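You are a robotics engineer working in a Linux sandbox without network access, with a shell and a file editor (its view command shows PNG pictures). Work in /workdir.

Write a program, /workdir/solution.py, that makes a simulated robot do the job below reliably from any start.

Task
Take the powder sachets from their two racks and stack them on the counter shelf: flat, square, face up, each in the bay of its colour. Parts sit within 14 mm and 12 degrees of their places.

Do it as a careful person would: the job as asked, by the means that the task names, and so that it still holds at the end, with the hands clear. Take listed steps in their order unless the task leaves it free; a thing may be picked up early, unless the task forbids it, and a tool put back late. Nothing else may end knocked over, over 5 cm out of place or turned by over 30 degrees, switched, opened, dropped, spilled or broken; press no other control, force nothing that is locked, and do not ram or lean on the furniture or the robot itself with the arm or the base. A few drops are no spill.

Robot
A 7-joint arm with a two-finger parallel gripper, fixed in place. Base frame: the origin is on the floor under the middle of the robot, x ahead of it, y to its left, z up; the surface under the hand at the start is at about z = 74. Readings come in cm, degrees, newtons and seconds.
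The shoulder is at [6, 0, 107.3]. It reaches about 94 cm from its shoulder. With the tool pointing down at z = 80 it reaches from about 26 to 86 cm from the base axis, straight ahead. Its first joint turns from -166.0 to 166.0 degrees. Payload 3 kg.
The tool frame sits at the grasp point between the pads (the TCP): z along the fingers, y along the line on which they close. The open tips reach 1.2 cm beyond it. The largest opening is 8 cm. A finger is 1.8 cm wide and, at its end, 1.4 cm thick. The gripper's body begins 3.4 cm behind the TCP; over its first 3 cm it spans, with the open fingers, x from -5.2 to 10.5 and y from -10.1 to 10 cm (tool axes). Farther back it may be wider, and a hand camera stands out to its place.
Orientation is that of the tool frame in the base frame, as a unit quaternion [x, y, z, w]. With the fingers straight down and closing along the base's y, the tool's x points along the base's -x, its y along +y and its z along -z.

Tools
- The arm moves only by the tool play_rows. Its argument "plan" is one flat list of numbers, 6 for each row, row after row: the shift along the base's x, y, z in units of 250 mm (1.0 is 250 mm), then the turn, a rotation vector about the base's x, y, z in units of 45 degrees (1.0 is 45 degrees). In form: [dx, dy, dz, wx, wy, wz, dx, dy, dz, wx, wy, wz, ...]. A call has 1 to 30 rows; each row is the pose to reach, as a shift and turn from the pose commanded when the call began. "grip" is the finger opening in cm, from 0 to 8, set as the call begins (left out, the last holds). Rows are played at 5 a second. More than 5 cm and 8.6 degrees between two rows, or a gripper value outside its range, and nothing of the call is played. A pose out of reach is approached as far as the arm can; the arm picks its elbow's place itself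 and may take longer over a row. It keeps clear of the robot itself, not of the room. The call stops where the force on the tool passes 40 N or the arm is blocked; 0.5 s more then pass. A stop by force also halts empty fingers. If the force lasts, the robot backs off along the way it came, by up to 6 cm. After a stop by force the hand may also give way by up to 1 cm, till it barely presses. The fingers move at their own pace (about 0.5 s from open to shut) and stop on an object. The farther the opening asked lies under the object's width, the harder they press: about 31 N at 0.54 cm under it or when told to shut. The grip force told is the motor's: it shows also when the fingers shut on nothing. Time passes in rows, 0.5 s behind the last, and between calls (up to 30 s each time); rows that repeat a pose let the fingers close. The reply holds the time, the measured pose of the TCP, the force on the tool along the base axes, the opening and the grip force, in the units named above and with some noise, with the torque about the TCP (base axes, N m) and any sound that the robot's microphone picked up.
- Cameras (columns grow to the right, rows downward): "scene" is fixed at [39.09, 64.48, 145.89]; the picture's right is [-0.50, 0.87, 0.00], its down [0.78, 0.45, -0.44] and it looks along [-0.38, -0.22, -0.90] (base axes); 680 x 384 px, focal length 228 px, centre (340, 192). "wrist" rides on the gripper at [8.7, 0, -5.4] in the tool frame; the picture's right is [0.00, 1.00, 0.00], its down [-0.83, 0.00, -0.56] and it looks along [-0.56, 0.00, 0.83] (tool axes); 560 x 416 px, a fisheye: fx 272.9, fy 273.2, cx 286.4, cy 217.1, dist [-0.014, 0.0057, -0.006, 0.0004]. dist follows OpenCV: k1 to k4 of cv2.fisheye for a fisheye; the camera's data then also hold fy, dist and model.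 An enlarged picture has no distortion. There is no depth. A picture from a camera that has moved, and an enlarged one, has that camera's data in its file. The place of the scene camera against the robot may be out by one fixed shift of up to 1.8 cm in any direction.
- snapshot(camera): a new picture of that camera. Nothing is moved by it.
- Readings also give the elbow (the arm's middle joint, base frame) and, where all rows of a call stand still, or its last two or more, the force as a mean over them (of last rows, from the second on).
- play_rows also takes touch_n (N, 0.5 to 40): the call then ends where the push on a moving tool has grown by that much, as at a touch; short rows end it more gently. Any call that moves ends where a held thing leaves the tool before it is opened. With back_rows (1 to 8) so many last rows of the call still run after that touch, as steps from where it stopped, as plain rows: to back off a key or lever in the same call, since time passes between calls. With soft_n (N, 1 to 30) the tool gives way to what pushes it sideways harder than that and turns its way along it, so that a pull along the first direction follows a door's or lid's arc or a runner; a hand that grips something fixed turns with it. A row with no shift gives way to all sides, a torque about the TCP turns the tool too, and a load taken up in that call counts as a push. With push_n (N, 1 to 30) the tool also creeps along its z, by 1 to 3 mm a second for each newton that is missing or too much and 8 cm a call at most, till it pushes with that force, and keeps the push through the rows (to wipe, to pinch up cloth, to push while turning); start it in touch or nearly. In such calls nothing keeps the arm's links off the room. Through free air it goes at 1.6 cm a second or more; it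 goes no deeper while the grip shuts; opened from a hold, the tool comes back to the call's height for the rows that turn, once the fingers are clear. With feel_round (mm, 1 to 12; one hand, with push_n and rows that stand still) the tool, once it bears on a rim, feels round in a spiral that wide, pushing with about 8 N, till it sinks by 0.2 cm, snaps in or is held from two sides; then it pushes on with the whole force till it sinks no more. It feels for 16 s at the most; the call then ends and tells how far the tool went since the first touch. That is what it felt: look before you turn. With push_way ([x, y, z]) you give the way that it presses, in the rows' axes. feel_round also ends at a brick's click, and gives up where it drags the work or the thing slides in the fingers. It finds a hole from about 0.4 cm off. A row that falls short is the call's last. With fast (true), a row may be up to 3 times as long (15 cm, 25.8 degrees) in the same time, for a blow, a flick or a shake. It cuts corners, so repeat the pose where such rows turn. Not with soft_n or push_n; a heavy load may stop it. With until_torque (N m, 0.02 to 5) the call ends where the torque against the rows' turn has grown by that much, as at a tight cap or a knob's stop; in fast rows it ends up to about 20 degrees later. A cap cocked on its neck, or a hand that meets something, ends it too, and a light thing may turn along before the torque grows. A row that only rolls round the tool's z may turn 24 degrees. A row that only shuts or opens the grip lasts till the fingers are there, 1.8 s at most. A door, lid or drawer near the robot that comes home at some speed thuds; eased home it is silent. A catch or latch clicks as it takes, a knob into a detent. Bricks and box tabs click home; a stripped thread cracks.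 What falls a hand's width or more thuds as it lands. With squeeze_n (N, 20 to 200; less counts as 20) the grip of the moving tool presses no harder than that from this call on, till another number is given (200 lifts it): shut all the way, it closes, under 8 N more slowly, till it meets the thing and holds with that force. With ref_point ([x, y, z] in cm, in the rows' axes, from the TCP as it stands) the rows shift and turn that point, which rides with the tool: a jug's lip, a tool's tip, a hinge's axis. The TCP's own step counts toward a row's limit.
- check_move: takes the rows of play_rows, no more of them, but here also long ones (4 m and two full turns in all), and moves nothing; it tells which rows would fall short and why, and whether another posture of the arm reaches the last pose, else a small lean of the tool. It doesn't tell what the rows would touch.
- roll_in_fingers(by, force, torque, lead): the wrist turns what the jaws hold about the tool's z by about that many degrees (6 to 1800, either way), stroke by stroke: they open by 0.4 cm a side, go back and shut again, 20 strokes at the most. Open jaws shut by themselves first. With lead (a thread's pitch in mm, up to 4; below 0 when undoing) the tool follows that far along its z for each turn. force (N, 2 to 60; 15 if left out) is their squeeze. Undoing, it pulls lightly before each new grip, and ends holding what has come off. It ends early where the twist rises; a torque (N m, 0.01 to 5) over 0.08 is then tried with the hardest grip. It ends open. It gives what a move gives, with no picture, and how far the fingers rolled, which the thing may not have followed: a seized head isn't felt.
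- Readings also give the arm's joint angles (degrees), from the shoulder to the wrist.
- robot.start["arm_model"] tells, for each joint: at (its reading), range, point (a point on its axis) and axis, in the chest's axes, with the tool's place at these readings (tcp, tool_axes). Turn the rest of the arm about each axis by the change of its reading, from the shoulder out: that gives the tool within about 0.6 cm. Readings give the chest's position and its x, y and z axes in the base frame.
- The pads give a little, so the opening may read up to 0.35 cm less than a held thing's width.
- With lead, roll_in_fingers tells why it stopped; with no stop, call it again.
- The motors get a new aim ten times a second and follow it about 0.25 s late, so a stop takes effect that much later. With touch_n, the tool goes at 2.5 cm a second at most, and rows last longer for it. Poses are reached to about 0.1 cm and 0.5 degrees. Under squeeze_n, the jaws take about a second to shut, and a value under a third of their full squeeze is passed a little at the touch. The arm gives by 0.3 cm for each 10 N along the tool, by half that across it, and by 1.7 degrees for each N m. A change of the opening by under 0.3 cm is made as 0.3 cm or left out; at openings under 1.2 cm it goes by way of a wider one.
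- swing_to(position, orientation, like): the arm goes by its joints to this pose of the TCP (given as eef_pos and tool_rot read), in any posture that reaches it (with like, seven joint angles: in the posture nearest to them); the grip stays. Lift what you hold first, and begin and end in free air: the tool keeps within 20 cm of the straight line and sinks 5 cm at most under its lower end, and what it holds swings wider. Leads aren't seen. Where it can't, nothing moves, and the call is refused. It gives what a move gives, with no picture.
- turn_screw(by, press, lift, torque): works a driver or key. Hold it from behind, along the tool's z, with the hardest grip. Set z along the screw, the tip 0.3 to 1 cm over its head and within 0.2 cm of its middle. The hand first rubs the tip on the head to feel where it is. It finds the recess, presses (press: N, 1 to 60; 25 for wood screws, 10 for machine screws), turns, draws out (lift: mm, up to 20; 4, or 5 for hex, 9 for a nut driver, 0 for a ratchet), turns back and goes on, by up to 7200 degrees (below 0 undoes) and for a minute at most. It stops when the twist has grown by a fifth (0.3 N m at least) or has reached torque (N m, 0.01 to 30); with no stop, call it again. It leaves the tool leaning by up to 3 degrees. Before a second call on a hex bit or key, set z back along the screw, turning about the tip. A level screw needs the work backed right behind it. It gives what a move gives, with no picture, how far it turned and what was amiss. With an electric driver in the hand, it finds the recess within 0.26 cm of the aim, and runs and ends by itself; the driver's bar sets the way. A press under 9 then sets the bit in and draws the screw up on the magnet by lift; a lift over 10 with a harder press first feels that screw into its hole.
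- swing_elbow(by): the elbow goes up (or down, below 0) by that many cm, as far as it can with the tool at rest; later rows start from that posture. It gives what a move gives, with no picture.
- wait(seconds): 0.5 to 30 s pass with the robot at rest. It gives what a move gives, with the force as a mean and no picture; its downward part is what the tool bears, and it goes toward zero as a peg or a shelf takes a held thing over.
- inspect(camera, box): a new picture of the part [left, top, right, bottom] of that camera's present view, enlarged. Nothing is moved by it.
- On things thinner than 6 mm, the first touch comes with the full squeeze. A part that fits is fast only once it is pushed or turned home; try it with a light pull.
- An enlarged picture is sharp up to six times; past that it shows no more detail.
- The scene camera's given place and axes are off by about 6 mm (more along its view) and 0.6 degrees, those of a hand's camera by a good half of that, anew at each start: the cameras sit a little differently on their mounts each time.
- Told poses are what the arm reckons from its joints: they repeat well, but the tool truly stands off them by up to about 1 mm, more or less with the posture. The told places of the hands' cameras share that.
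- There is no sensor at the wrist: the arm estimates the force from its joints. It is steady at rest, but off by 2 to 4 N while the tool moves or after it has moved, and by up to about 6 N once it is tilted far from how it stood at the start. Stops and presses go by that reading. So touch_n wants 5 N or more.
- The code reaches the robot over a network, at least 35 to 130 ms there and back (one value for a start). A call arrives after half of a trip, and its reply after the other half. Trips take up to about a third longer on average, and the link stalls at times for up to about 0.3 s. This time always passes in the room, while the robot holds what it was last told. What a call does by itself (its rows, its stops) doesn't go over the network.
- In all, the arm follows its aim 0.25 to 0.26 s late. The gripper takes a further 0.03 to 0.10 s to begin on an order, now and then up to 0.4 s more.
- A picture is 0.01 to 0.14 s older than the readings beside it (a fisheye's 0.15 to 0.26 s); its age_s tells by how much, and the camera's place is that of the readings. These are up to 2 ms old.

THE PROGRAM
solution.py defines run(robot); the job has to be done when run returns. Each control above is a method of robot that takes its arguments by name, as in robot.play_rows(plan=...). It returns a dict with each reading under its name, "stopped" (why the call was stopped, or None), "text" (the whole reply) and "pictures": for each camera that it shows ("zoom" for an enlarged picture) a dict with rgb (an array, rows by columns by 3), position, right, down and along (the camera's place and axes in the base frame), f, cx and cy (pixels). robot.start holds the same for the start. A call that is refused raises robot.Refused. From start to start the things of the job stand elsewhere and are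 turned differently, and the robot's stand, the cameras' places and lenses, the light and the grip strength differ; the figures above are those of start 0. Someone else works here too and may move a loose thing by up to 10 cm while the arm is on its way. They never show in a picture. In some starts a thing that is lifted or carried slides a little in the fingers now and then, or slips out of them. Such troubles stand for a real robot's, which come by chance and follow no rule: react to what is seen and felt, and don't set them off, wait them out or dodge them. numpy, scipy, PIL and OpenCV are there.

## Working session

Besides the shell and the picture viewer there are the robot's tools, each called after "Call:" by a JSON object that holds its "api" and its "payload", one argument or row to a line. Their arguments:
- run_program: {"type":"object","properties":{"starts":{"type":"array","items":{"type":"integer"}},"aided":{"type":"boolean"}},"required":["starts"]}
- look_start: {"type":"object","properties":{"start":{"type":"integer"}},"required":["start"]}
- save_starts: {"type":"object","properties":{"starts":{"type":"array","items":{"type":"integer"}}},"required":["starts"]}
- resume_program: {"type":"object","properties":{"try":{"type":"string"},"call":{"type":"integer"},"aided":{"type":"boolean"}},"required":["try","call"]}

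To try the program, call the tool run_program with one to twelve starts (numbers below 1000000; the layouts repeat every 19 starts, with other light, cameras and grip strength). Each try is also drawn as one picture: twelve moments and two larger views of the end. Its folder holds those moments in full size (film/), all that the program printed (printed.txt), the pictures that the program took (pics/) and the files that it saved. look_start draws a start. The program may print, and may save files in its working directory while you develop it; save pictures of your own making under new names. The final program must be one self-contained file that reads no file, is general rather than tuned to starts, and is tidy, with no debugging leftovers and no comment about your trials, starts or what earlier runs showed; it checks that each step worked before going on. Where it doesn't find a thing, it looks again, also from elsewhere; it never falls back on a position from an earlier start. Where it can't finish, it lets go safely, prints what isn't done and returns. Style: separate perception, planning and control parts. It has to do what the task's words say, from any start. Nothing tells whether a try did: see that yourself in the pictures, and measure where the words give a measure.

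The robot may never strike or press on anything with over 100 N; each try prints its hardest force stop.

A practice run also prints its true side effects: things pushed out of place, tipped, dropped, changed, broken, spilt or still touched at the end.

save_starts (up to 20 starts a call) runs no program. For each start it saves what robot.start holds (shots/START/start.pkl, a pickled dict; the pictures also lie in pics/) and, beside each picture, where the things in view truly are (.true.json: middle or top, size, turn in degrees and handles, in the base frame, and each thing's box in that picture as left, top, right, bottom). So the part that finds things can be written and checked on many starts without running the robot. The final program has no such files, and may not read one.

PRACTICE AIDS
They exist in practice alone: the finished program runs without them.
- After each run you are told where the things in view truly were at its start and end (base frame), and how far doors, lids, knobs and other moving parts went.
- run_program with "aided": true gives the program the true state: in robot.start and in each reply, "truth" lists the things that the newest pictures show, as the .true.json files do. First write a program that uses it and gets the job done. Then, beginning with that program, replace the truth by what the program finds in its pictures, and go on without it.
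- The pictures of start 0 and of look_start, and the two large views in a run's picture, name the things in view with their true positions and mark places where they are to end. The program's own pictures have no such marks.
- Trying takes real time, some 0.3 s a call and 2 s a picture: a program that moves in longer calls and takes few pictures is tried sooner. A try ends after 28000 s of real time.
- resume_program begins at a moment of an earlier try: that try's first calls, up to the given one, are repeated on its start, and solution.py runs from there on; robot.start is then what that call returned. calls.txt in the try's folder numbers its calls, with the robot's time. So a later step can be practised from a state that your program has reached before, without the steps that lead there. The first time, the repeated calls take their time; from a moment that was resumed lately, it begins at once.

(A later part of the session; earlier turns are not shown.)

```bash
cd /workdir && ls && ls src dev runs && cat dev/build.sh && wc -l src/*
```

```text
dev
pics
runs
shots
solution.py
src
start0
dev:
acc.py
base.py
build.sh
cam.py
e1.py
e2.py
e3.py
e4.py
e5.py
harness.py
kin.py
lib.py
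mont.py
sum.sh
x1.py
x2.py

runs:
002_start4
003_start4
004_start4
005_start4
006_start0
006_start1
006_start11
006_start12
006_start13
006_start5
006_start9
007_start7
008_start7
009_start0
009_start1
009_start2
009_start3
009_start5
009_start7
010_start2
011_start11
011_start4
011_start6
012_start6
013_start10
013_start11
013_start4
013_start6
013_start8
013_start9
014_start8

src:
00_head.py
10_shapes.py
20_view.py
30_read.py
40_plan.py
50_control.py
60_job.py
#!/bin/sh
cd /workdir; cat src/*.py > solution.py; [ "$1" = final ] || cat dev/harness.py $1 >> solution.py; python3 -c "import solution"
   17 src/00_head.py
  202 src/10_shapes.py
  234 src/20_view.py
  115 src/30_read.py
  147 src/40_plan.py
   80 src/50_control.py
  313 src/60_job.py
 1108 total
```

```bash
cd /workdir && cat src/00_head.py src/10_shapes.py src/20_view.py
```

```text
"""Stack the powder sachets from their two racks in the bays of the counter shelf.

A sachet is wider than the gripper opens, so it is pinched by its faces at the
top edge, stood on its lower edge beside one wall of its bay, and then tipped
over with a finger under it until it lies face up.

Parts: shapes, perception, planning, control, the job.  Units: cm, degrees, N.
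"""
from dataclasses import dataclass, field, replace
from itertools import chain

import cv2
import numpy as np
from scipy.ndimage import map_coordinates, uniform_filter1d
from scipy.optimize import least_squares
from scipy.spatial.transform import Rotation

# =============================================================================
# Shapes
# =============================================================================

TABLE = 74.0
UP = np.array([0.0, 0.0, 1.0])
COLOURS = ("orange", "purple", "green")
SIDES = {1: "left", -1: "right"}

LENGTH, WIDTH, THICK = 15.5, 9.6, 1.4           # a sachet: x along it, y toward its name band
BAND_HALF, BAND_NEAR, BAND_FAR = 6.8, 1.8, 4.15
LAYER = 1.45                                    # what each sachet adds to a stack

SLOTS, PITCH, SLOT_WIDTH = 9, 3.5, 1.7          # a rack: x runs along its slots' row
RACK_HALF, BLOCK_HALF = 16.3, 8.15
RACK_FLOOR, RACK_TOP = 74.5, 79.5
SACHET_TOP = RACK_FLOOR + WIDTH

BAYS, BAY_PITCH, WALL = 3, 12.0, 0.6            # the shelf: x runs from lip to back wall
BAY_DEEP, BAY_WIDE = 8.6, 5.7                   # half the inside of a bay
SHELF_FLOOR, LIP_TOP, WALL_TOP, BACK_TOP = 74.8, 76.5, 84.3, 85.0
WALL_KNEE = 1.7                                 # where the dividers' slope ends
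LABEL_HALF, LABEL_LOW, LABEL_HIGH = 4.5, 81.0, 84.0

PALM, TIP = 3.4, 1.2                            # the hand's body behind, its tips beyond the TCP
FINGER_HALF = 0.9
PINCH = 2.0                                     # how far under a sachet's top edge the TCP takes it


def turn(axis, degrees):
    return Rotation.from_rotvec(np.radians(degrees) * np.asarray(axis, float)).as_matrix()


def wrap(degrees):
    return (degrees + 180.0) % 360.0 - 180.0


def apart(pose, other):
    """Whether two poses on the table (x, y, yaw) differ by more than the errors of seeing them."""
    return np.hypot(*(pose - other)[:2]) > 1.5 or abs(wrap(pose[2] - other[2])) > 4.0


@dataclass
class Frame:
    """A place and its axes (columns) in the base frame."""
    origin: np.ndarray
    axes: np.ndarray

    @staticmethod
    def on_table(pose):
        """The frame of a thing that stands at (x, y, yaw); heights stay absolute."""
        return Frame(np.array([pose[0], pose[1], 0.0]), turn(UP, pose[2]))

    def to_base(self, points):
        return np.asarray(points, float) @ self.axes.T + self.origin

    def to_local(self, points):
        return (np.asarray(points, float) - self.origin) @ self.axes

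    def shifted(self, shift):
        return Frame(self.origin + shift, self.axes)


def box(x, y, z):
    """A solid as six half-spaces (normal, offset), from its three ranges."""
    return np.array([[-1, 0, 0, -min(x)], [1, 0, 0, max(x)], [0, -1, 0, -min(y)],
                     [0, 1, 0, max(y)], [0, 0, -1, -min(z)], [0, 0, 1, max(z)]], float)


def grid(*ranges):
    return np.stack(np.meshgrid(*ranges, indexing="ij"), -1)


def along_edges(edges, spacing):
    """Sample points on line segments, with the direction of the segment at each."""
    points, tangents = [], []
    for a, b in np.array(edges, float):
        length = np.linalg.norm(b - a)
        count = max(2, int(length / spacing))
        points.append(a + np.outer((np.arange(count) + 0.5) / count, b - a))
        tangents.append(np.tile((b - a) / length, (count, 1)))
    return np.vstack(points), np.vstack(tangents)


@dataclass
class Sachet:
    colour: str
    facing: int         # its printed face looks along (+1) or against (-1) the rack's x


UNREAD = Sachet("unread", 0)


@dataclass
class Rack:
    pose: np.ndarray    # x, y, yaw
    side: int           # left (+1) or right (-1) of the shelf
    slots: list = field(default_factory=lambda: [UNREAD] * SLOTS)
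    drawn: float = 0.0  # how far the robot has drawn it in
    BRIGHT_TOPS = False
    PERIOD = (PITCH, 0.0, 0.0)

    def __str__(self):
        return f"the {SIDES[self.side]} rack"

    def filled(self):
        return [slot for slot, sachet in enumerate(self.slots) if sachet]

    @staticmethod
    def slot_x(slot):
        return (slot - (SLOTS - 1) / 2) * PITCH

    @staticmethod
    def tints():
        """The range of its colours' distances from the table's grey."""
        return 0.25, np.inf

    def blocks(self):
        sides = [self.slot_x(k) + s * SLOT_WIDTH / 2 for k in range(SLOTS) for s in (-1, 1)]
        return np.reshape([-RACK_HALF] + sides + [RACK_HALF], (-1, 2))

    def solids(self):
        solids = [box(x, (-BLOCK_HALF, BLOCK_HALF), (TABLE, RACK_TOP)) for x in self.blocks()]
        solids.append(box((-RACK_HALF, RACK_HALF), (-BLOCK_HALF, BLOCK_HALF), (TABLE, RACK_FLOOR)))
        for x in map(self.slot_x, self.filled()):
            solids.append(box((x - 0.5, x + 0.5), (-LENGTH / 2, LENGTH / 2), (RACK_FLOOR, SACHET_TOP)))
        return solids

    def edges(self):
        y, z = BLOCK_HALF, RACK_TOP
        sides = [((x, -y, z), (x, y, z)) for x in self.blocks().ravel()]
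        ends = [((a + 0.2, s * y, z), (b - 0.2, s * y, z)) for a, b in self.blocks() for s in (-1, 1)]
        feet = [((-RACK_HALF, s * y, TABLE), (RACK_HALF, s * y, TABLE)) for s in (-1, 1)]
        return along_edges(sides + ends + ends + feet, 0.8)

    def outline(self):
        corners = list(grid((-RACK_HALF, RACK_HALF), (-BLOCK_HALF, BLOCK_HALF), (TABLE, RACK_TOP)).reshape(-1, 3))
        corners += [(self.slot_x(k), s * LENGTH / 2, SACHET_TOP) for k in self.filled() for s in (-1, 1)]
        return np.array(corners)


@dataclass
class Shelf:
    pose: np.ndarray
    colours: list = field(default_factory=list)
    counts: list = field(default_factory=lambda: [0] * BAYS)
    BRIGHT_TOPS = True
    PERIOD = (0.0, BAY_PITCH, 0.0)

    def __str__(self):
        return "the shelf"

    @staticmethod
    def bay_y(bay):
        return (1 - bay) * BAY_PITCH

    def tints(self):
        return 0.06, np.inf if any(self.counts) else 0.3

    def level(self, bay):
        return SHELF_FLOOR + LAYER * self.counts[bay]

    def solids(self):
        deep, wide = BAY_DEEP + WALL, 1.5 * BAY_PITCH + WALL / 2
        solids = [box((-deep, deep), (-wide, wide), (TABLE, SHELF_FLOOR)),
                  box((-deep, -BAY_DEEP), (-wide, wide), (TABLE, LIP_TOP)),
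                  box((BAY_DEEP, deep), (-wide, wide), (TABLE, BACK_TOP))]
        slope = np.array([LIP_TOP - WALL_TOP, 0, WALL_KNEE + BAY_DEEP])
        slope /= np.linalg.norm(slope)
        for y in BAY_PITCH * np.arange(-1.5, 2):
            divider = box((-BAY_DEEP, BAY_DEEP), (y - WALL / 2, y + WALL / 2), (TABLE, WALL_TOP))
            solids.append(np.vstack([divider, np.append(slope, slope @ (WALL_KNEE, 0, WALL_TOP))]))
        for bay in range(BAYS):
            y = self.bay_y(bay)
            solids.append(box((-8.2, 8.2), (y - 5.3, y + 5.3), (TABLE, self.level(bay))))
        return solids

    def edges(self):
        """The rims of the walls' tops, each running with its top on the left."""
        deep, wide = BAY_DEEP + WALL, 1.5 * BAY_PITCH + WALL / 2
        edges = [((x, -s * wide, z), (x, s * wide, z)) for x, z, s in
                 ((-deep, LIP_TOP, -1), (-BAY_DEEP, LIP_TOP, 1), (BAY_DEEP, BACK_TOP, -1), (deep, BACK_TOP, 1))]
        for y in BAY_PITCH * np.arange(-1.5, 2):
            for s in (-1, 1):
                side = y - s * WALL / 2
                line = [(-BAY_DEEP, side, LIP_TOP), (WALL_KNEE, side, WALL_TOP), (BAY_DEEP, side, WALL_TOP)][::s]
                edges += [line[:2], line[1:]]
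        return along_edges(edges, 0.7)

    def outline(self):
        deep, wide = BAY_DEEP + WALL, 1.5 * BAY_PITCH + WALL / 2
        profile = ((-deep, TABLE), (-deep, LIP_TOP), (WALL_KNEE, WALL_TOP), (deep, BACK_TOP), (deep, TABLE))
        return np.array([(x, y, z) for x, z in profile for y in (-wide, wide)])


def hand_solids(opening):
    """The hand as its own camera sees it, in the tool frame."""
    fingers = [box((-1.3, 1.3), (s * (opening / 2 - 0.2), s * (opening / 2 + 3.0)), (-4, TIP + 0.2)) for s in (-1, 1)]
    return fingers + [box((-3.2, 3.2), (-11, 11), (-12, -PALM + 0.3))]



# =============================================================================
# Perception
# =============================================================================

SURE = 0.55     # the support from which a fitted pose is believed


def hidden(eye, points, solids):
    """Which of the points lie behind one of the convex solids, seen from the eye."""
    rays = points - eye
    blocked = np.zeros(rays.shape[:-1], bool)
    for solid in solids:
        room = solid[:, 3] - 0.04 - solid[:, :3] @ eye
        rate = rays @ solid[:, :3].T
        rate[np.abs(rate) < 1e-9] = 1e-9
        cut = room / rate
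        enter = np.where(rate < 0, cut, 0).max(-1)
        leave = np.where(rate > 0, cut, 1).min(-1)
        blocked |= np.maximum(enter, 0) < np.minimum(leave, 1)
    return blocked


class View:
    """A picture of the hand camera.  `mount` is the camera's error: turn (rad) and shift."""

    def __init__(self, picture, tool, hand, mount):
        self.rgb = np.asarray(picture["rgb"], np.float32)
        self.log = np.log(cv2.GaussianBlur(self.rgb, (0, 0), 0.8) + 12.0)
        self.focal = np.array([picture["f"], picture.get("fy", picture["f"])])
        self.centre = np.array([picture["cx"], picture["cy"]])
        self.dist = picture["dist"]
        self.told = Frame(np.array(picture["position"], float),
                          np.array([picture["right"], picture["down"], picture["along"]], float).T)
        self.tool, self.hand = tool, hand
        chroma = -np.diff(self.log, axis=-1)
        plain = chroma[(np.abs(chroma - (0.06, 0.15)) < 0.25).all(-1) & (self.rgb.min(-1) > 40)]
        self.grey = np.percentile(plain, 25, axis=0) if len(plain) > 1000 else np.array([0.05, 0.1])
        self.remount(mount)

    def remount(self, mount):
        self.camera = Frame(self.told.to_base(mount[3:]), self.told.axes @ Rotation.from_rotvec(mount[:3]).as_matrix())

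    def project(self, points):
        local = self.camera.to_local(points)
        radius = np.hypot(local[..., 0], local[..., 1]) + 1e-9
        angle = np.arctan2(radius, local[..., 2])
        bent = angle * np.polyval([*self.dist[::-1], 1.0], np.minimum(angle, 1.3) ** 2)
        return self.centre + self.focal * local[..., :2] * (bent / radius)[..., None]

    def sees(self, points, things=()):
        """Which points are inside the picture and not behind the hand or one of the things."""
        pixels = self.project(points)
        seen = (pixels > 3).all(-1) & (pixels < np.array(self.rgb.shape[1::-1]) - 4).all(-1)
        seen &= np.linalg.norm((pixels - self.centre) / self.focal, axis=-1) < 1.0
        blockers = [(self.tool, self.hand)] + [(Frame.on_table(t.pose), t.solids()) for t in things]
        for frame, solids in blockers:
            seen[seen] = ~hidden(frame.to_local(self.camera.origin), frame.to_local(points[seen]), solids)
        return seen

    @staticmethod
    def read(image, pixels):
        where = [pixels[..., 1], pixels[..., 0]]
        return np.stack([map_coordinates(image[..., c], where, order=1, mode="nearest") for c in range(3)], -1)

    def colours(self, points):
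        """Brightness (a logarithm) and chroma (red to green, green to blue, against grey) at the points."""
        log = self.read(self.log, self.project(points))
        return log.max(-1), -np.diff(log, axis=-1) - self.grey


class EdgeMatch:
    """The edge strength across each visible edge point of a thing, at its assumed pose."""
    STEP = 0.5

    def __init__(self, view, thing, others, reach):
        frame = Frame.on_table(thing.pose)
        local, tangents = thing.edges()
        seen = view.sees(frame.to_base(local), [thing, *others])
        self.view, self.local = view, local[seen]
        points = frame.to_base(self.local)
        self.pixels = view.project(points)
        along = view.project(frame.to_base(self.local + 0.05 * tangents[seen])) - self.pixels
        along /= np.linalg.norm(along, axis=1, keepdims=True) + 1e-9
        self.normals = along[:, ::-1] * (1, -1)
        self.slopes = np.stack([(self.offsets(thing.pose + step) / 0.02) for step in 0.02 * np.eye(3)], -1)
        span = np.abs(self.slopes) @ reach
        self.half = int((min(span.max(initial=0), 60) + 6) / self.STEP)
        across = self.STEP * np.arange(-self.half, self.half + 1)
        line = self.pixels[:, None] + across[:, None] * self.normals[:, None]
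        colour = np.mean([view.read(view.log, line + k * along[:, None]) for k in (-2, 0, 2)], 0)
        gradient = np.gradient(colour, self.STEP, axis=1)
        self.strength = np.linalg.norm(gradient, axis=-1)
        if thing.BRIGHT_TOPS:
            self.strength *= gradient.sum(-1) > -0.3 * self.strength

    def offsets(self, pose):
        """How far the edges move in the picture, across themselves, if the thing is at `pose`."""
        moved = self.view.project(Frame.on_table(pose).to_base(self.local))
        return ((moved - self.pixels) * self.normals).sum(-1)

    def best_shift(self, reach):
        """The change of pose, within reach, that lays the most edges onto edges of the picture."""
        capped = self.strength / (self.strength + 0.06)
        sharp = capped - uniform_filter1d(capped, 17, axis=1)
        shifts = grid(*[np.arange(-r, r + 1e-6, s) for r, s in zip(reach, (0.15, 0.15, 0.6))]).reshape(-1, 3)
        score = np.zeros(len(shifts))
        for profile, slope in zip(sharp, self.slopes):
            index = np.rint(shifts @ slope / self.STEP).astype(int) + self.half
            score += profile[np.clip(index, 0, 2 * self.half)]
        return shifts[score.argmax()]

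    def lock(self, window):
        """Take for each point the strongest edge within `window` pixels."""
        width = int(window / self.STEP)
        part = self.strength[:, self.half - width:self.half + width + 1]
        best = part.argmax(1)
        inner = np.clip(best, 1, 2 * width - 1)
        left, peak, right = (part[np.arange(len(part)), inner + k] for k in (-1, 0, 1))
        fine = 0.5 * (right - left) / np.maximum(2 * peak - left - right, 1e-6)
        self.found = (inner - width + np.clip(fine, -1, 1)) * self.STEP
        self.weight = (best == inner) * (peak > 0.02) * peak / (peak + 0.05)
        return self

    def misfit(self, pose):
        return self.weight * (self.offsets(pose) - self.found)

    def support(self, pose):
        """The share of the edge points that have an edge of the picture right under them."""
        hits = (self.weight > 0) & (np.abs(self.offsets(pose) - self.found) < 1.0)
        return hits.sum() / max(len(hits), 80)


def fit_edges(view, thing, others):
    """Move the thing's pose onto its edges in the picture; gives the support for the new pose."""
    reach = (1.5, 1.5, 4.2)
    thing.pose = thing.pose + EdgeMatch(view, thing, others, reach).best_shift(reach)
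    for window in (3.0, 2.5):
        match, prior = EdgeMatch(view, thing, others, np.zeros(3)).lock(window), thing.pose
        thing.pose = least_squares(lambda pose: np.append(match.misfit(pose), pose - prior), prior,
                                   loss="cauchy", f_scale=0.4, diff_step=1e-6).x
    return match.support(thing.pose)


def calibrate(views, shelf):
    """Find the hand camera's mounting error, and the shelf's pose, from views all round it."""
    spread = np.array([0.006] * 3 + [0.3] * 3)
    guess = np.append(np.zeros(6), shelf.pose)

    def misfit(values):
        for view in views:
            view.remount(values[:6])
        return np.concatenate([match.misfit(values[6:]) for match in matches] + [values[:6] / spread])

    for reach, window in ((1.5, 5.5), (0.9, 5.5), (0.6, 4.0), (0, 4.0), (0, 2.5), (0, 2.5)):
        matches = []
        for view in views:
            shelf.pose = guess[6:]
            if reach:
                within = reach * np.array([1.0, 1.0, 2.0])
                shelf.pose = shelf.pose + EdgeMatch(view, shelf, (), within).best_shift(within)
            matches.append(EdgeMatch(view, shelf, (), np.zeros(3)).lock(window))
        guess = least_squares(misfit, guess, loss="soft_l1", f_scale=0.4, x_scale=np.append(spread, (1, 1, 3))).x
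        misfit(guess)
    shelf.pose = guess[6:]
    return guess[:6], min(match.support(shelf.pose) for match in matches)


def silhouette(view, thing):
    """The thing's outline, cast from the camera onto the level of the racks' tops."""
    rays = Frame.on_table(thing.pose).to_base(thing.outline()) - view.camera.origin
    cast = view.camera.origin + rays * (RACK_TOP - view.camera.origin[2]) / rays[:, 2:]
    return cv2.convexHull(cast[:, :2].astype(np.float32))[:, 0]


def outline_matches(view, thing, others, radius, yaws):
    """Poses near the thing's at which its outline encloses tint and is ringed by grey, best first."""
    cell, span = 0.5, 30.0
    steps = np.arange(-radius - span, radius + span + cell / 2, cell)
    points = grid(thing.pose[0] + steps, thing.pose[1] + steps, [RACK_TOP])[:, :, 0]
    tint = np.linalg.norm(view.colours(points)[1], axis=-1)
    least, most = thing.tints()
    evidence = np.clip(np.minimum(2 * (tint / least - 1), 4 * (1 - tint / most)), -1, 1) * view.sees(points)
    evidence = np.ascontiguousarray(evidence.T, np.float32)
    for other in others:
        cv2.fillConvexPoly(evidence, np.int32(np.rint((silhouette(view, other) - points[0, 0, :2]) / cell)), 0.0)
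    found = []
    for yaw in yaws:
        inside = np.zeros((int(2 * span / cell) + 1,) * 2, np.float32)
        outline = silhouette(view, replace(thing, pose=np.append(thing.pose[:2], yaw)))
        cv2.fillConvexPoly(inside, np.int32(np.rint((outline - thing.pose[:2] + span) / cell)), 1.0)
        ring = cv2.dilate(inside, np.ones((7, 7))) - inside
        score = cv2.matchTemplate(evidence, inside / inside.sum() - 0.5 * ring / ring.sum(), cv2.TM_CCORR)
        for _ in range(3):
            _, best, _, where = cv2.minMaxLoc(score)
            found.append((best, np.append(thing.pose[:2] + np.array(where) * cell - radius, yaw)))
            cv2.circle(score, where, int(12 / cell), -9.0, -1)
    return sorted(found, key=lambda match: -match[0])


def best_fit(view, thing, others, poses):
    """Fit the thing's edges from each of the poses; gives the support and pose of the fit whose outline matches too."""
    found = [(0.0, 0.0, thing.pose)]
    for pose in poses:
        guess = replace(thing, pose=pose)
        support = fit_edges(view, guess, others)
        outline = outline_matches(view, guess, others, 0.0, guess.pose[2:])[0][0]
        if outline > 0.4:
            found.append((support + outline, support, guess.pose))
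    return max(found, key=lambda match: match[0])[1:]


def search(view, thing, others, radius, swing):
    """Look for the thing within `radius` and `swing` of its pose; gives the support and the pose found."""
    seeds, poses = [], []
    for score, pose in outline_matches(view, thing, others, radius, thing.pose[2] + np.arange(-swing, swing + 1, 5.0)):
        if score > 0.3 and all(np.hypot(*(pose - old)[:2]) > 8 or abs(pose[2] - old[2]) > 20 for old in seeds):
            seeds.append(pose)
    for pose in seeds[:4]:
        for near in (6.0, 2.0):
            yaws = pose[2] + near * np.arange(-2, 2.1, 0.4)
            pose = outline_matches(view, replace(thing, pose=pose), others, near, yaws)[0][1]
        poses += [pose + k * turn(UP, pose[2]) @ thing.PERIOD for k in (-1, 0, 1)]
    return best_fit(view, thing, others, poses)


def track(view, thing, others):
    """The pose of a thing that was seen before, or None if the view doesn't show it plainly."""
    outlined = outline_matches(view, thing, others, 11.0, thing.pose[2:])[0][1]
    support, pose = best_fit(view, thing, others, [thing.pose, outlined])
    if support < SURE or apart(pose, thing.pose):
        support, pose = search(view, thing, others, 13.0, 35.0)
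    return pose if support > SURE else None
```

```bash
cd /workdir && cat src/30_read.py src/40_plan.py
```

```text
HUES = np.array([(0.693, 0.721), (0.668, -0.744), (-0.164, 0.986)])     # of COLOURS, as directions of chroma


def colour_votes(view, points):
    """For each colour, the share of the points that clearly have its hue."""
    chroma = view.colours(points.reshape(-1, 3))[1]
    along = chroma @ HUES.T
    clear = along.max(1) > 0.35
    return np.bincount(along.argmax(1)[clear], minlength=len(COLOURS)) / max(len(chroma), 1)


def lettering(view, points, seen):
    """The contrast along rows of points 1 mm apart: high on the name band, low on a sachet's back."""
    brightness = view.read(view.log, view.project(points)).mean(-1)
    detail = brightness - uniform_filter1d(brightness, 21, axis=-1)
    return np.sqrt(np.mean(detail[seen] ** 2))


def read_bays(view, shelf):
    """The colour of each bay's label, or None unless all three are plain to see."""
    colours = []
    for bay in range(BAYS):
        label = grid([BAY_DEEP], shelf.bay_y(bay) + np.linspace(-0.8, 0.8, 15) * LABEL_HALF,
                     np.linspace(LABEL_LOW + 0.6, LABEL_HIGH - 0.6, 4))
        votes = colour_votes(view, Frame.on_table(shelf.pose).to_base(label))
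        colours.append(COLOURS[votes.argmax()] if votes.max() > 0.6 else None)
    return colours if set(colours) == set(COLOURS) else None


def read_slot(view, rack, slot):
    """Votes for the colour of the sachet in the slot, and a vote (-1 to 1) for its facing."""
    frame, x = Frame.on_table(rack.pose), rack.slot_x(slot)
    aside = frame.to_local(view.camera.origin)[0] - x
    rim = frame.to_base(grid([x], np.arange(-7, 7, 0.2), SACHET_TOP - np.arange(0.1, 0.65, 0.1)))
    votes = colour_votes(view, rim[view.sees(rim)])
    band = grid([x + 0.52 * np.sign(aside)], np.arange(-4.5, 4.5, 0.1), SACHET_TOP - np.arange(1.3, 2.8, 0.15))
    band = frame.to_base(band[0].swapaxes(0, 1))
    seen = view.sees(band, [rack])
    if abs(aside) < 5 or seen.mean() < 0.8:
        return votes, 0.0
    return votes, np.sign(aside) * np.clip((lettering(view, band, seen) - 0.095) / 0.04, -1, 1)


def read_slots(view, rack):
    return [read_slot(view, rack, slot) for slot in range(SLOTS)]


def judge_slots(readings):
    """What each slot holds, by the votes of several views; UNREAD where they don't make it plain."""
    sachets = []
    for slot in zip(*readings):
        votes, facing = (np.sum(column, 0) for column in zip(*slot))
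        plain = abs(facing) > 0.8 and np.diff(np.sort(votes))[-1] > 0.8
        sachets.append(Sachet(COLOURS[votes.argmax()], int(np.sign(facing))) if plain else UNREAD)
    return sachets


def slot_filled(view, rack, slot):
    """Whether a slot, seen from above, shows the print and folds of a sachet rather than bare wood."""
    frame = Frame.on_table(rack.pose)
    side = np.sign(frame.to_local(view.camera.origin)[1])
    strip = grid(rack.slot_x(slot) + np.arange(-0.7, 0.71, 0.1), side * np.arange(-2.5, 6.5, 0.1), [SACHET_TOP - 2])
    log = view.read(view.log, view.project(frame.to_base(strip[:, :, 0])))
    detail = np.sqrt(np.mean((log - uniform_filter1d(log, 31, axis=1)) ** 2, axis=(1, 2)))
    return detail.max() + np.sqrt(np.diff(log, axis=-1).var(1).sum(-1)).max() > 0.23


def pinched_right(view, colour):
    """Whether the fingers are on a seam of that colour, with the rack's side where it should be from there."""
    seam = view.tool.to_base(grid(np.arange(3.5, 7, 0.05), np.arange(-0.25, 0.26, 0.05), [-PINCH]))
    side = grid(BLOCK_HALF + np.array([-1.0, 1.0]), [-2, -1.75, -1.5, 1.5, 1.75, 2], [view.tool.origin[2] - RACK_TOP])
    wood, counter = np.linalg.norm(view.colours(view.tool.to_base(side[:, :, 0]))[1], axis=-1).mean(1)
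    return colour_votes(view, seam)[COLOURS.index(colour)] > 0.08 and wood > counter + 0.1


def held_offset(view):
    """How far the held sachet's middle is from the TCP along the tool's x, by its lower corner against the counter."""
    offsets, across = np.arange(-2.0, 2.5, 0.05), np.linspace(-2.0, 2.0, 81)
    points = view.tool.to_base(grid(LENGTH / 2 + offsets, across, [WIDTH - PINCH])[:, :, 0])
    chroma = view.colours(points)[1]
    left, right = chroma[:, :6].mean(1, keepdims=True), chroma[:, -6:].mean(1, keepdims=True)
    ground = left + (right - left) * np.linspace(0, 1, len(across))[:, None]
    ridge = np.linalg.norm(chroma - ground, axis=-1)[:, np.abs(across) < 1].max(1)
    offset = offsets[np.argmin(uniform_filter1d(ridge, 3) > 0.08)]
    return offset if 0.5 < abs(offset) < 1.95 else 0.0


def match_band(view, shelf, bay, level):
    """How well, and at which pose in the bay, the colourless name band of a sachet lying on `level` fits."""
    cell, slack = 0.1, 30
    xs, ys = (cell * np.arange(-half - slack, half + slack + 1) for half in np.rint([LENGTH, WIDTH] / np.array(2 * cell)))
    x, y = np.meshgrid(np.abs(xs[slack:-slack]), ys[slack:-slack], indexing="ij")
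    band = (x < BAND_HALF) & (y > BAND_NEAR) & (y < BAND_FAR)
    ring = (x < BAND_HALF + 0.6) & (y > BAND_NEAR - 0.5) & (y < BAND_FAR + 0.4) & ~band
    weight = np.where(x > BAND_HALF - 0.6, 3.0, 1.0)
    pattern = weight * ring / weight[ring].sum() - weight * band / weight[band].sum()
    points = grid(xs, ys, [level + 0.75 * THICK])[:, :, 0]
    hue, found = HUES[COLOURS.index(shelf.colours[bay])], []
    for yaw in np.arange(-15, 15.1, 1.5):
        in_bay = Frame.on_table((0, shelf.bay_y(bay), yaw)).to_base(points)
        tint = np.clip(4 * view.colours(Frame.on_table(shelf.pose).to_base(in_bay))[1] @ hue - 0.8, 0, 1)
        score = cv2.matchTemplate(np.float32(tint), np.float32(pattern), cv2.TM_CCORR)
        shift = cell * (np.array(np.unravel_index(score.argmax(), score.shape)) - slack)
        found.append((score.max(), np.append(turn(UP, yaw)[:2, :2] @ shift, yaw)))
    return max(found, key=lambda match: match[0])


def read_top(view, shelf, bay):
    """The pose in its bay of the top sachet, or None unless it has the bay's colour and lies flat and face up."""
    level = shelf.level(bay) - LAYER
    score, pose = match_band(view, shelf, bay, level)
    raised = match_band(view, shelf, bay, level + 2 * LAYER)[0]
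    return pose if score > max(0.55, raised) else None


# =============================================================================
# Planning
# =============================================================================

REACH = 78.5                    # from the shoulder's axis, with the fingers down and the elbow still bent
HOVER, CARRY = 96.0, 99.5       # heights of the empty and of the laden tool on its way
PARK = 108.0
SNUG_OPENING, PICK_OPENING, LAY_OPENING = 1.7, 2.3, 4.2
LEAN = 16.0                     # of a sachet as it is stood in its bay, to keep the fingers off the right divider
LOWEST = 83.6                   # of the leaning tool, to keep the palm off the left divider
FOOT, HEEL = 1.15, 0.85         # from the divider to the middle of its lower edge: as stood, and once let go


def heading(degrees):
    return turn(UP, degrees)[:, 0]


def downward(point, yaw, tilt=0.0):
    """The tool at a point with its fingers down; its camera is on the side opposite to `yaw`."""
    return Frame(np.array(point, float), turn(UP, yaw) @ turn((0, 1, 0), tilt) @ np.diag([-1.0, 1.0, -1.0]))


def at_height(tool, height):
    return tool.shifted(UP * (height - tool.origin[2]))


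class Kinematics:
    """The arm's model, to choose postures with the elbow up."""

    def __init__(self, start):
        model = start["arm_model"]
        self.rest = np.array(model["at"], float)
        self.low, self.high = np.array(model["range"], float).T + [[6.0], [-6.0]]
        self.points = np.array(model["point"], float) + start["chest position"]
        self.axes = np.array(model["axis"], float)
        self.axes /= np.linalg.norm(self.axes, axis=1, keepdims=True)
        self.tool = Frame(np.array(model["tcp"], float) + start["chest position"], np.array(model["tool_axes"]).T)
        self.shoulder = self.points[1] * (1, 1, 0)

    def forward(self, joints):
        """The tool's frame and the Jacobian (lengths in units of 30 cm) at these joint angles."""
        turns = Rotation.from_rotvec(self.axes * np.radians(joints - self.rest)[:, None]).as_matrix()
        link, points, axes = Frame(np.zeros(3), np.eye(3)), [], []
        for point, axis, rotation in zip(self.points, self.axes, turns):
            points.append(link.to_base(point))
            axes.append(link.axes @ axis)
            link = Frame(link.to_base(point - rotation @ point), link.axes @ rotation)
        tool = Frame(link.to_base(self.tool.origin), link.axes @ self.tool.axes)
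        return tool, np.vstack([np.cross(axes, tool.origin - points).T / 30, np.transpose(axes)])

    def posture(self, goal):
        """Joint angles that put the tool at the goal, or None."""
        away = goal.origin - self.shoulder
        bearing = np.degrees(np.arctan2(away[1], away[0]))
        yaw = np.degrees(np.arctan2(-goal.axes[0, 1], goal.axes[1, 1]))
        middle = (self.low[6] + self.high[6]) / 2
        natural = np.array([bearing, 20, 0, 110, 0, 50, middle + wrap(bearing - yaw - middle)])
        joints = np.clip(natural, self.low, self.high)
        for step in range(50):
            tool, jacobian = self.forward(joints)
            error = np.append((goal.origin - tool.origin) / 30, Rotation.from_matrix(goal.axes @ tool.axes.T).as_rotvec())
            free = np.ones(7, bool)
            for _ in range(2):
                part = jacobian * free
                inverse = part.T @ np.linalg.inv(part @ part.T + 1e-3 * np.eye(6))
                change = np.degrees(inverse @ error)
                if step < 20:
                    change += 0.3 * (np.eye(7) - inverse @ part) @ ((natural - joints) * free)
                free &= ~((joints <= self.low) & (change < 0) | (joints >= self.high) & (change > 0))
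            joints = np.clip(joints + change * min(1, 20 / (np.abs(change).max() + 1e-9)), self.low, self.high)
        return joints if np.linalg.norm(error) < 0.005 else None

    def within_reach(self, tool):
        """The tool's frame, drawn in toward the shoulder as far as needed."""
        away = (tool.origin - self.shoulder) * (1, 1, 0)
        return tool.shifted(away * min(0, REACH / np.linalg.norm(away) - 1))

    def overreach(self, rack, slot):
        """How far the rack has to slide along its row toward the robot for the slot to be in reach."""
        along, across, _ = Frame.on_table(rack.pose).to_local(self.shoulder)
        return rack.slot_x(slot) - along - np.sqrt(max(REACH ** 2 - across ** 2, 0))


def shelf_views(shelf):
    """Places from which to see the shelf: from its front first, then from its other sides."""
    frame, yaw = Frame.on_table(shelf.pose), shelf.pose[2]
    return [downward(frame.to_base((-3, 0, 104)), yaw, 8), downward(frame.to_base((0, 4, 102)), yaw - 90),
            downward(frame.to_base((0, -4, 102)), yaw + 90), downward(frame.to_base((0, 0, 97)), yaw + 180)]


def rack_views(shelf, side):
    """Places from which to see what stands beside the shelf."""
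    frame, yaw = Frame.on_table(shelf.pose), shelf.pose[2]
    return [downward(frame.to_base((x, side * y, z)), yaw + 90 * side)
            for x, y, z in ((0, 28, 101), (-6, 24, 104), (4, 32, 104))]


def over_slot(rack, slot, height):
    """The tool over a slot, ready to pinch, with its camera on the side of the shelf."""
    return downward(Frame.on_table(rack.pose).to_base((rack.slot_x(slot), 0, height)), rack.pose[2] + 90 * rack.side)


def over_bay(shelf, bay, face, height):
    """The tool over a bay, turned so that a face that looks along `face` times its y looks to the right."""
    point = Frame.on_table(shelf.pose).to_base((0, shelf.bay_y(bay), height))
    return downward(point, shelf.pose[2] + (180 if face > 0 else 0))


class Laying:
    """Places of the tool that stand a sachet by a bay's right divider and let it sink over to the left."""

    def __init__(self, shelf, bay, face, offset):
        above = over_bay(shelf, bay, face, 0)
        self.upright, self.level = above.axes, shelf.level(bay)
        self.bay = Frame(above.to_base((-offset, 0, 0)), turn(UP, shelf.pose[2]))

    def standing(self, lift=0.0):
        """The tool with the leaning sachet's lower edge `lift` above the stack; the higher, the wider of the divider."""
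        sin, cos = np.sin(np.radians(LEAN)), np.cos(np.radians(LEAN))
        y = FOOT - BAY_WIDE + (WIDTH - PINCH) * sin + np.clip(0.2 * (lift - 0.5), 0, 0.6)
        z = max(self.level + THICK / 2 * sin + (WIDTH - PINCH) * cos + lift, LOWEST)
        return Frame(self.bay.to_base((0, y, z)), turn(self.bay.axes[:, 0], -LEAN) @ self.upright)

    def propping(self, slope, opening):
        """The upright tool as its left finger bears the sachet's top edge, as low as the palm may go."""
        span = WIDTH - THICK
        pad = HEEL - BAY_WIDE + span * np.cos(np.radians(slope)) + THICK / 2
        tip = max(self.level + span * np.sin(np.radians(slope)), BACK_TOP + 0.4 - PALM - TIP)
        return Frame(self.bay.to_base((0, pad - opening / 2, tip + TIP)), self.upright)

    def released(self):
        """The tool once its finger has left the sachet."""
        return self.propping(30, LAY_OPENING).shifted(0.5 * (self.bay.axes[:, 1] + UP))


def needs_nudge(pose):
    """Whether a sachet at this pose in its bay is askew, or too far toward the front, where no wall holds it."""
    return pose[0] < -0.75 or abs(pose[2]) > 7


def plan_nudge(shelf, bay):
    """The tool before the front edge of a bay's top sachet, and where it has pushed that edge home."""
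    tip = max(shelf.level(bay) - LAYER + 0.3, LIP_TOP + 0.3)
    home = Frame.on_table(shelf.pose).to_base((-LENGTH / 2 - FINGER_HALF, shelf.bay_y(bay), tip + TIP))
    return [downward(home - way * heading(shelf.pose[2]), shelf.pose[2]) for way in (4.0, 0.0)]
```

```bash
cd /workdir && cat src/50_control.py src/60_job.py
```

```text
# =============================================================================
# Control
# =============================================================================

class Setback(Exception):
    """A step did not work."""


class Arm:
    """Moves of the tool to frames in the base, and pictures of its camera."""

    def __init__(self, robot):
        self.robot, self.state = robot, robot.start
        self.kinematics = Kinematics(robot.start)
        self.mount = np.zeros(6)

    @property
    def tool(self):
        return Frame(np.array(self.state["eef_pos"], float), Rotation.from_quat(self.state["tool_rot"]).as_matrix())

    @property
    def gap(self):
        return self.state["finger_gap"]

    def holds(self):
        return 0.15 < self.gap < 1.25 * THICK and self.state["grip_force"] > 8

    def swing(self, goal):
        """Go to the goal through free air; False if there is no way or the move was stopped."""
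        posture = self.kinematics.posture(goal)
        if posture is None:
            return False
        try:
            self.state = self.robot.swing_to(position=goal.origin.tolist(), like=posture.tolist(),
                                             orientation=Rotation.from_matrix(goal.axes).as_quat().tolist())
        except self.robot.Refused:
            return False
        return not self.state["stopped"]

    def move(self, *goals, step=3.0, rest=0, **options):
        """Go straight through the goals at `step` cm a row, then rest for some rows; False if it fell short."""
        path = [self.tool]
        for goal in goals:
            last = path[-1]
            shift, spin = goal.origin - last.origin, Rotation.from_matrix(goal.axes @ last.axes.T).as_rotvec()
            count = int(max(np.linalg.norm(shift) / step, np.degrees(np.linalg.norm(spin)) / min(8, 4 * step))) + 1
            path += [Frame(last.origin + shift * k, Rotation.from_rotvec(spin * k).as_matrix() @ last.axes)
                     for k in np.arange(1, count + 1) / count]
        path += [path[-1]] * rest
        for first in range(0, len(path) - 1, 30):
            begin = path[first]
            rows = [np.append((frame.origin - begin.origin) / 25,
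                              Rotation.from_matrix(frame.axes @ begin.axes.T).as_rotvec(degrees=True) / 45)
                    for frame in path[first + 1:first + 31]]
            try:
                self.state = self.robot.play_rows(plan=np.concatenate(rows).tolist(), **options)
            except self.robot.Refused:
                return False
            if self.state["stopped"]:
                return False
        return np.linalg.norm(self.tool.origin - path[-1].origin) < 0.5

    def rise(self, height, step=3.0):
        return self.tool.origin[2] > height - 0.3 or self.move(at_height(self.tool, height), step=step)

    def grip(self, opening):
        self.move(rest=4, grip=opening)

    def look(self):
        self.move(rest=1)
        picture = self.robot.snapshot(camera="wrist")["pictures"]["wrist"]
        return View(picture, self.tool, hand_solids(self.gap), self.mount)

    def views_from(self, places):
        """A view from each of the places that the arm gets to, or from as near as it reaches."""
        for place in places:
            if self.swing(self.kinematics.within_reach(place)):
                yield self.look()


# =============================================================================
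# The job
# =============================================================================

ATTEMPTS = 6        # at each step
ROUNDS = 2          # through all the sachets


class Survey:
    """Takes the camera round, and keeps the poses and contents of the shelf and the racks."""

    def __init__(self, arm):
        self.arm, self.shelf, self.racks = arm, None, []

    def others(self, thing):
        return [other for other in (self.shelf, *self.racks) if other is not thing]

    def find_shelf(self):
        """Find the shelf, read its labels and calibrate the camera on it."""
        shoulder = self.arm.kinematics.shoulder
        for height in (108, 115):
            for bearing in (25, 0, 50, -25, -50):
                for view in self.arm.views_from([downward(shoulder + 38 * heading(bearing) + height * UP, bearing)]):
                    ahead = Shelf(np.append((shoulder + 55 * heading(bearing))[:2], bearing))
                    support, pose = search(view, ahead, (), 35.0, 60.0)
                    if support > 0.25 and self.examine(Shelf(pose)):
                        return
        raise Setback("the shelf was not found")

    def examine(self, shelf):
        views = list(self.arm.views_from(shelf_views(shelf)))
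        if len(views) < 3:
            return False
        shelf.pose = search(views[0], shelf, (), 12.0, 20.0)[1]
        mount, support = calibrate(views, shelf)
        shelf.colours = read_bays(views[0], shelf)
        if support < SURE or not shelf.colours:
            return False
        self.shelf, self.arm.mount = shelf, mount
        return True

    def find_rack(self, side):
        """Find the rack on one side of the shelf, and read it."""
        beside = np.append(Frame.on_table(self.shelf.pose).to_base((2, side * 33, 0))[:2], self.shelf.pose[2])
        rack = Rack(beside, side)
        for radius in (14.0, 24.0):
            for view in self.arm.views_from(rack_views(self.shelf, side)):
                support, pose = search(view, rack, self.others(rack), radius, 35.0)
                if support > SURE:
                    rack.pose = pose
                    self.racks.append(rack)
                    return self.read_rack(rack, [read_slots(view, rack)])
        raise Setback(f"{rack} was not found")

    def row_views(self, rack, slots):
        """Views of the rack from over these slots, or from over the last place of its row that is in reach."""
        for slot in slots:
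            slot -= max(self.arm.kinematics.overreach(rack, slot), 0) / PITCH
            for view in self.arm.views_from([over_slot(rack, slot, HOVER)]):
                if self.update(view, rack):
                    yield view

    def read_rack(self, rack, readings):
        """Add readings from along the rack's row until each unread slot's colour and facing are plain."""
        for view in self.row_views(rack, (0.5, 5.5, 2.5, 7, 4, 1.5)):
            readings.append(read_slots(view, rack))
            if len(readings) > 2:
                rack.slots = [new if old is UNREAD else old for old, new in zip(rack.slots, judge_slots(readings))]
            if UNREAD not in rack.slots:
                return

    def recount(self, rack):
        """Look into the slots again, for sachets that are gone from theirs or have dropped into another."""
        for view in self.row_views(rack, (7, 4, 1)):
            under = Frame.on_table(rack.pose).to_local(view.tool.origin)[0]
            for slot, sachet in enumerate(rack.slots):
                if abs(rack.slot_x(slot) - under) < 1.15 * PITCH:
                    rack.slots[slot] = (sachet or UNREAD) if slot_filled(view, rack, slot) else None
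        if UNREAD in rack.slots:
            self.read_rack(rack, [])

    def update(self, view, thing):
        pose = track(view, thing, self.others(thing))
        if pose is not None:
            thing.pose = pose
        return pose is not None

    def approach(self, thing, place):
        """Go to a place over the thing; gives the view from there if the thing still stands where it stood."""
        before = thing.pose
        if not self.arm.swing(place):
            raise Setback(f"the hand did not get to {thing}")
        view = self.arm.look()
        if not self.update(view, thing):
            lookouts = shelf_views(thing)[:3] if thing is self.shelf else rack_views(self.shelf, thing.side)
            found = any(self.update(other, thing) for other in self.arm.views_from(lookouts))
            raise Setback(f"{thing} was not {'where expected' if found else 'to be seen'}")
        if apart(before, thing.pose):
            raise Setback(f"{thing} was not where expected")
        return view


class Job:
    """Moves the sachets one by one, colour by colour, and notes what it could not do."""

    def __init__(self, robot):
        self.arm = Arm(robot)
        self.survey = Survey(self.arm)
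        self.setbacks = {}      # the last one of each task that is still open
        self.closed = set()     # bays on which nothing more may be laid

    @property
    def shelf(self):
        return self.survey.shelf

    def attempt(self, step, recover, *arguments):
        """Repeat a step until it works, recovering after each setback."""
        for left in reversed(range(ATTEMPTS)):
            try:
                return step(*arguments)
            except Setback:
                recover()
                if not left:
                    raise

    def let_go(self):
        """Open the fingers, if they are shut, and take them straight up."""
        if self.arm.gap < PICK_OPENING - 0.3:
            self.arm.grip(PICK_OPENING)
        self.arm.rise(HOVER, step=1.5)

    def lift_clear(self):
        """Take the held sachet back up to where it can be carried."""
        self.arm.rise(CARRY, step=1.5)

    # ---- at the racks

    def pinch(self, rack, slot):
        """Shut the fingers on the top edge of the sachet in a slot."""
        arm = self.arm
        view = self.survey.approach(rack, over_slot(rack, slot, HOVER))
        if not slot_filled(view, rack, slot):
            raise Setback("its slot is empty")
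        arm.move(over_slot(rack, slot, SACHET_TOP + 6), grip=PICK_OPENING)
        if not arm.move(over_slot(rack, slot, SACHET_TOP - 0.8), step=0.5, touch_n=8):
            raise Setback("the fingers met something on their way down")
        # Their thick roots pass between the neighbours only once the fingers are nearly shut.
        arm.move(arm.tool, arm.tool, over_slot(rack, slot, SACHET_TOP - PINCH), step=0.25, touch_n=8, grip=SNUG_OPENING)
        arm.grip(0)
        if not arm.holds() or not pinched_right(arm.look(), rack.slots[slot].colour):
            raise Setback("the fingers missed it")

    def slide(self, rack, distance):
        """Draw the rack in along its row by the pinched sachet, or push it back."""
        before, row = self.arm.tool, heading(rack.pose[2])
        slid = self.arm.move(before.shifted(-distance * row), step=0.5, touch_n=15)
        drawn = (before.origin - self.arm.tool.origin) @ row
        rack.pose, rack.drawn = rack.pose - drawn * row, rack.drawn + drawn
        if not slid:
            raise Setback(f"{rack} did not slide")

    def take(self, rack, slot):
        """Lift a sachet out; gives the way that its face looks along the tool's y.

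        A rack is drawn in while some of its sachets are out of reach, and pushed back once none are.
        """
        arm, filled = self.arm, rack.filled()
        if arm.kinematics.overreach(rack, slot) > 0.5:
            self.pinch(rack, filled[0])
            self.slide(rack, arm.kinematics.overreach(rack, filled[-1]))
            self.let_go()
        self.pinch(rack, slot)
        room = -arm.kinematics.overreach(rack, filled[-1])
        if rack.drawn > 0.5 and (room > rack.drawn or len(filled) == 1):
            self.slide(rack, -min(rack.drawn, room))
        if not arm.rise(CARRY, step=1.5) or not arm.holds():
            raise Setback("it slipped out of the fingers")
        return np.sign(rack.slots[slot].facing * heading(rack.pose[2]) @ arm.tool.axes[:, 1])

    def return_rack(self, rack):
        """Push back a rack that is still drawn in."""
        known = [slot for slot in rack.filled() if rack.slots[slot] is not UNREAD]
        if not known:
            raise Setback("it holds no sachet to push it by")
        self.pinch(rack, known[0])
        self.slide(rack, -min(rack.drawn, -self.arm.kinematics.overreach(rack, known[0])))
        self.let_go()

    def put_back(self, rack, slot):
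        """Lower the held sachet into its slot."""
        self.survey.approach(rack, over_slot(rack, slot, CARRY))
        self.arm.move(over_slot(rack, slot, SACHET_TOP + WIDTH), over_slot(rack, slot, SACHET_TOP - PINCH),
                      step=0.5, touch_n=8)
        if self.arm.tool.origin[2] > SACHET_TOP + 1.5:
            raise Setback("it did not go back into its slot")

    # ---- at the shelf

    def stand(self, bay, face):
        """Set the held sachet on its lower edge on the stack; gives the plan to go on with."""
        arm, shelf = self.arm, self.shelf
        above = over_bay(shelf, bay, face, CARRY)
        view = self.survey.approach(shelf, above.shifted(6.5 * above.axes[:, 0]))
        if not arm.holds():
            return None
        laying = Laying(shelf, bay, face, held_offset(view))
        entry = laying.standing(max(BACK_TOP + 1.5 - laying.level, 3.5))
        arrived = (arm.move(at_height(entry, CARRY - 1), entry, step=2)
                   and arm.move(laying.standing(3.2), step=0.5, touch_n=12))
        if arm.holds() and not arrived:
            raise Setback("it met something on its way down")
        if arm.holds():
            arm.move(laying.standing(0.5), step=0.25, touch_n=6)
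        return laying

    def tip_over(self, laying):
        """Let the standing sachet sink over, with a finger under it as far as the hand can follow."""
        arm = self.arm
        arm.grip(PICK_OPENING)
        arm.move(laying.propping(57, PICK_OPENING), step=0.6)
        arm.move(*(laying.propping(slope, LAY_OPENING) for slope in (48, 40, 30)), laying.released(),
                 step=0.5, grip=LAY_OPENING)

    def see_top(self, bay):
        """The pose in its bay of the top sachet; looks from here first, then from elsewhere."""
        places = [over_bay(self.shelf, bay, face, CARRY + 2) for face in (-1, 1)] + shelf_views(self.shelf)[1:3]
        for view in chain([self.arm.look()], self.arm.views_from(places)):
            pose = read_top(view, self.shelf, bay) if self.survey.update(view, self.shelf) else None
            if pose is not None:
                return pose
        return None

    def square_up(self, bay):
        """See that the top sachet lies in its place, and push it home from the front while it doesn't."""
        arm = self.arm
        for left in reversed(range(3)):
            arm.rise(CARRY)
            pose = self.see_top(bay)
            if pose is None:
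                self.closed.add(bay)
                raise Setback("the top sachet does not lie flat and face up")
            if not needs_nudge(pose):
                return
            before, home = plan_nudge(self.shelf, bay)
            if left and arm.swing(at_height(before, HOVER)) and arm.move(before, step=0.5, touch_n=8):
                arm.move(home, step=0.3, touch_n=10)
                arm.move(before, step=1.0)
        raise Setback("the top sachet lies askew or too far forward")

    # ---- the whole

    def transfer(self, rack, slot, bay):
        face = self.attempt(self.take, self.let_go, rack, slot)
        sachet, rack.slots[slot] = rack.slots[slot], None
        try:
            laying = self.attempt(self.stand, self.lift_clear, bay, face)
        except Setback:
            self.closed.add(bay)
            self.attempt(self.put_back, self.lift_clear, rack, slot)
            rack.slots[slot] = sachet
            raise
        if laying is None:
            raise Setback("it fell on the way to the shelf")
        if self.arm.holds():
            self.tip_over(laying)
        self.shelf.counts[bay] += 1
        self.square_up(bay)

    def perform(self, task, step, *arguments):
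        """Do a step; if it fails, let go, note that and leave the way free for the next."""
        self.setbacks.pop(task, None)
        try:
            step(*arguments)
        except Setback as setback:
            self.setbacks[task] = setback
            self.let_go()

    def fill(self, bay):
        colour = self.shelf.colours[bay]
        for rack in self.survey.racks:
            for slot in reversed(rack.filled()):
                if rack.slots[slot].colour == colour and bay not in self.closed:
                    self.perform(f"the {colour} sachet from slot {slot + 1} of {rack}", self.transfer, rack, slot, bay)

    def work(self):
        survey = self.survey
        survey.find_shelf()
        for side in (1, -1):
            self.perform(f"the sachets on the {SIDES[side]}", survey.find_rack, side)
        for _ in range(ROUNDS):
            if any(rack.filled() for rack in survey.racks):
                for bay in range(BAYS):
                    self.fill(bay)
                for rack in survey.racks:
                    survey.recount(rack)
        for rack in survey.racks:
            if rack.drawn > 1.5:
                self.perform(f"pushing back {rack}", self.attempt, self.return_rack, self.let_go, rack)
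        for bay, colour in enumerate(self.shelf.colours):
            if self.shelf.counts[bay] and self.arm.swing(over_bay(self.shelf, bay, -1, CARRY)):
                self.perform(f"the {colour} stack", self.square_up, bay)

    def report(self):
        lines = [f"{task}: {setback}" for task, setback in self.setbacks.items()]
        lines += [f"{len(rack.filled())} sachets are left in {rack}" for rack in self.survey.racks if rack.filled()]
        return "\n".join(f"Not done: {line}" for line in lines) or f"Done: {sum(self.shelf.counts)} sachets are stacked."


def run(robot):
    job = Job(robot)
    job.perform("the job", job.work)
    job.arm.rise(PARK)
    print(job.report())
```

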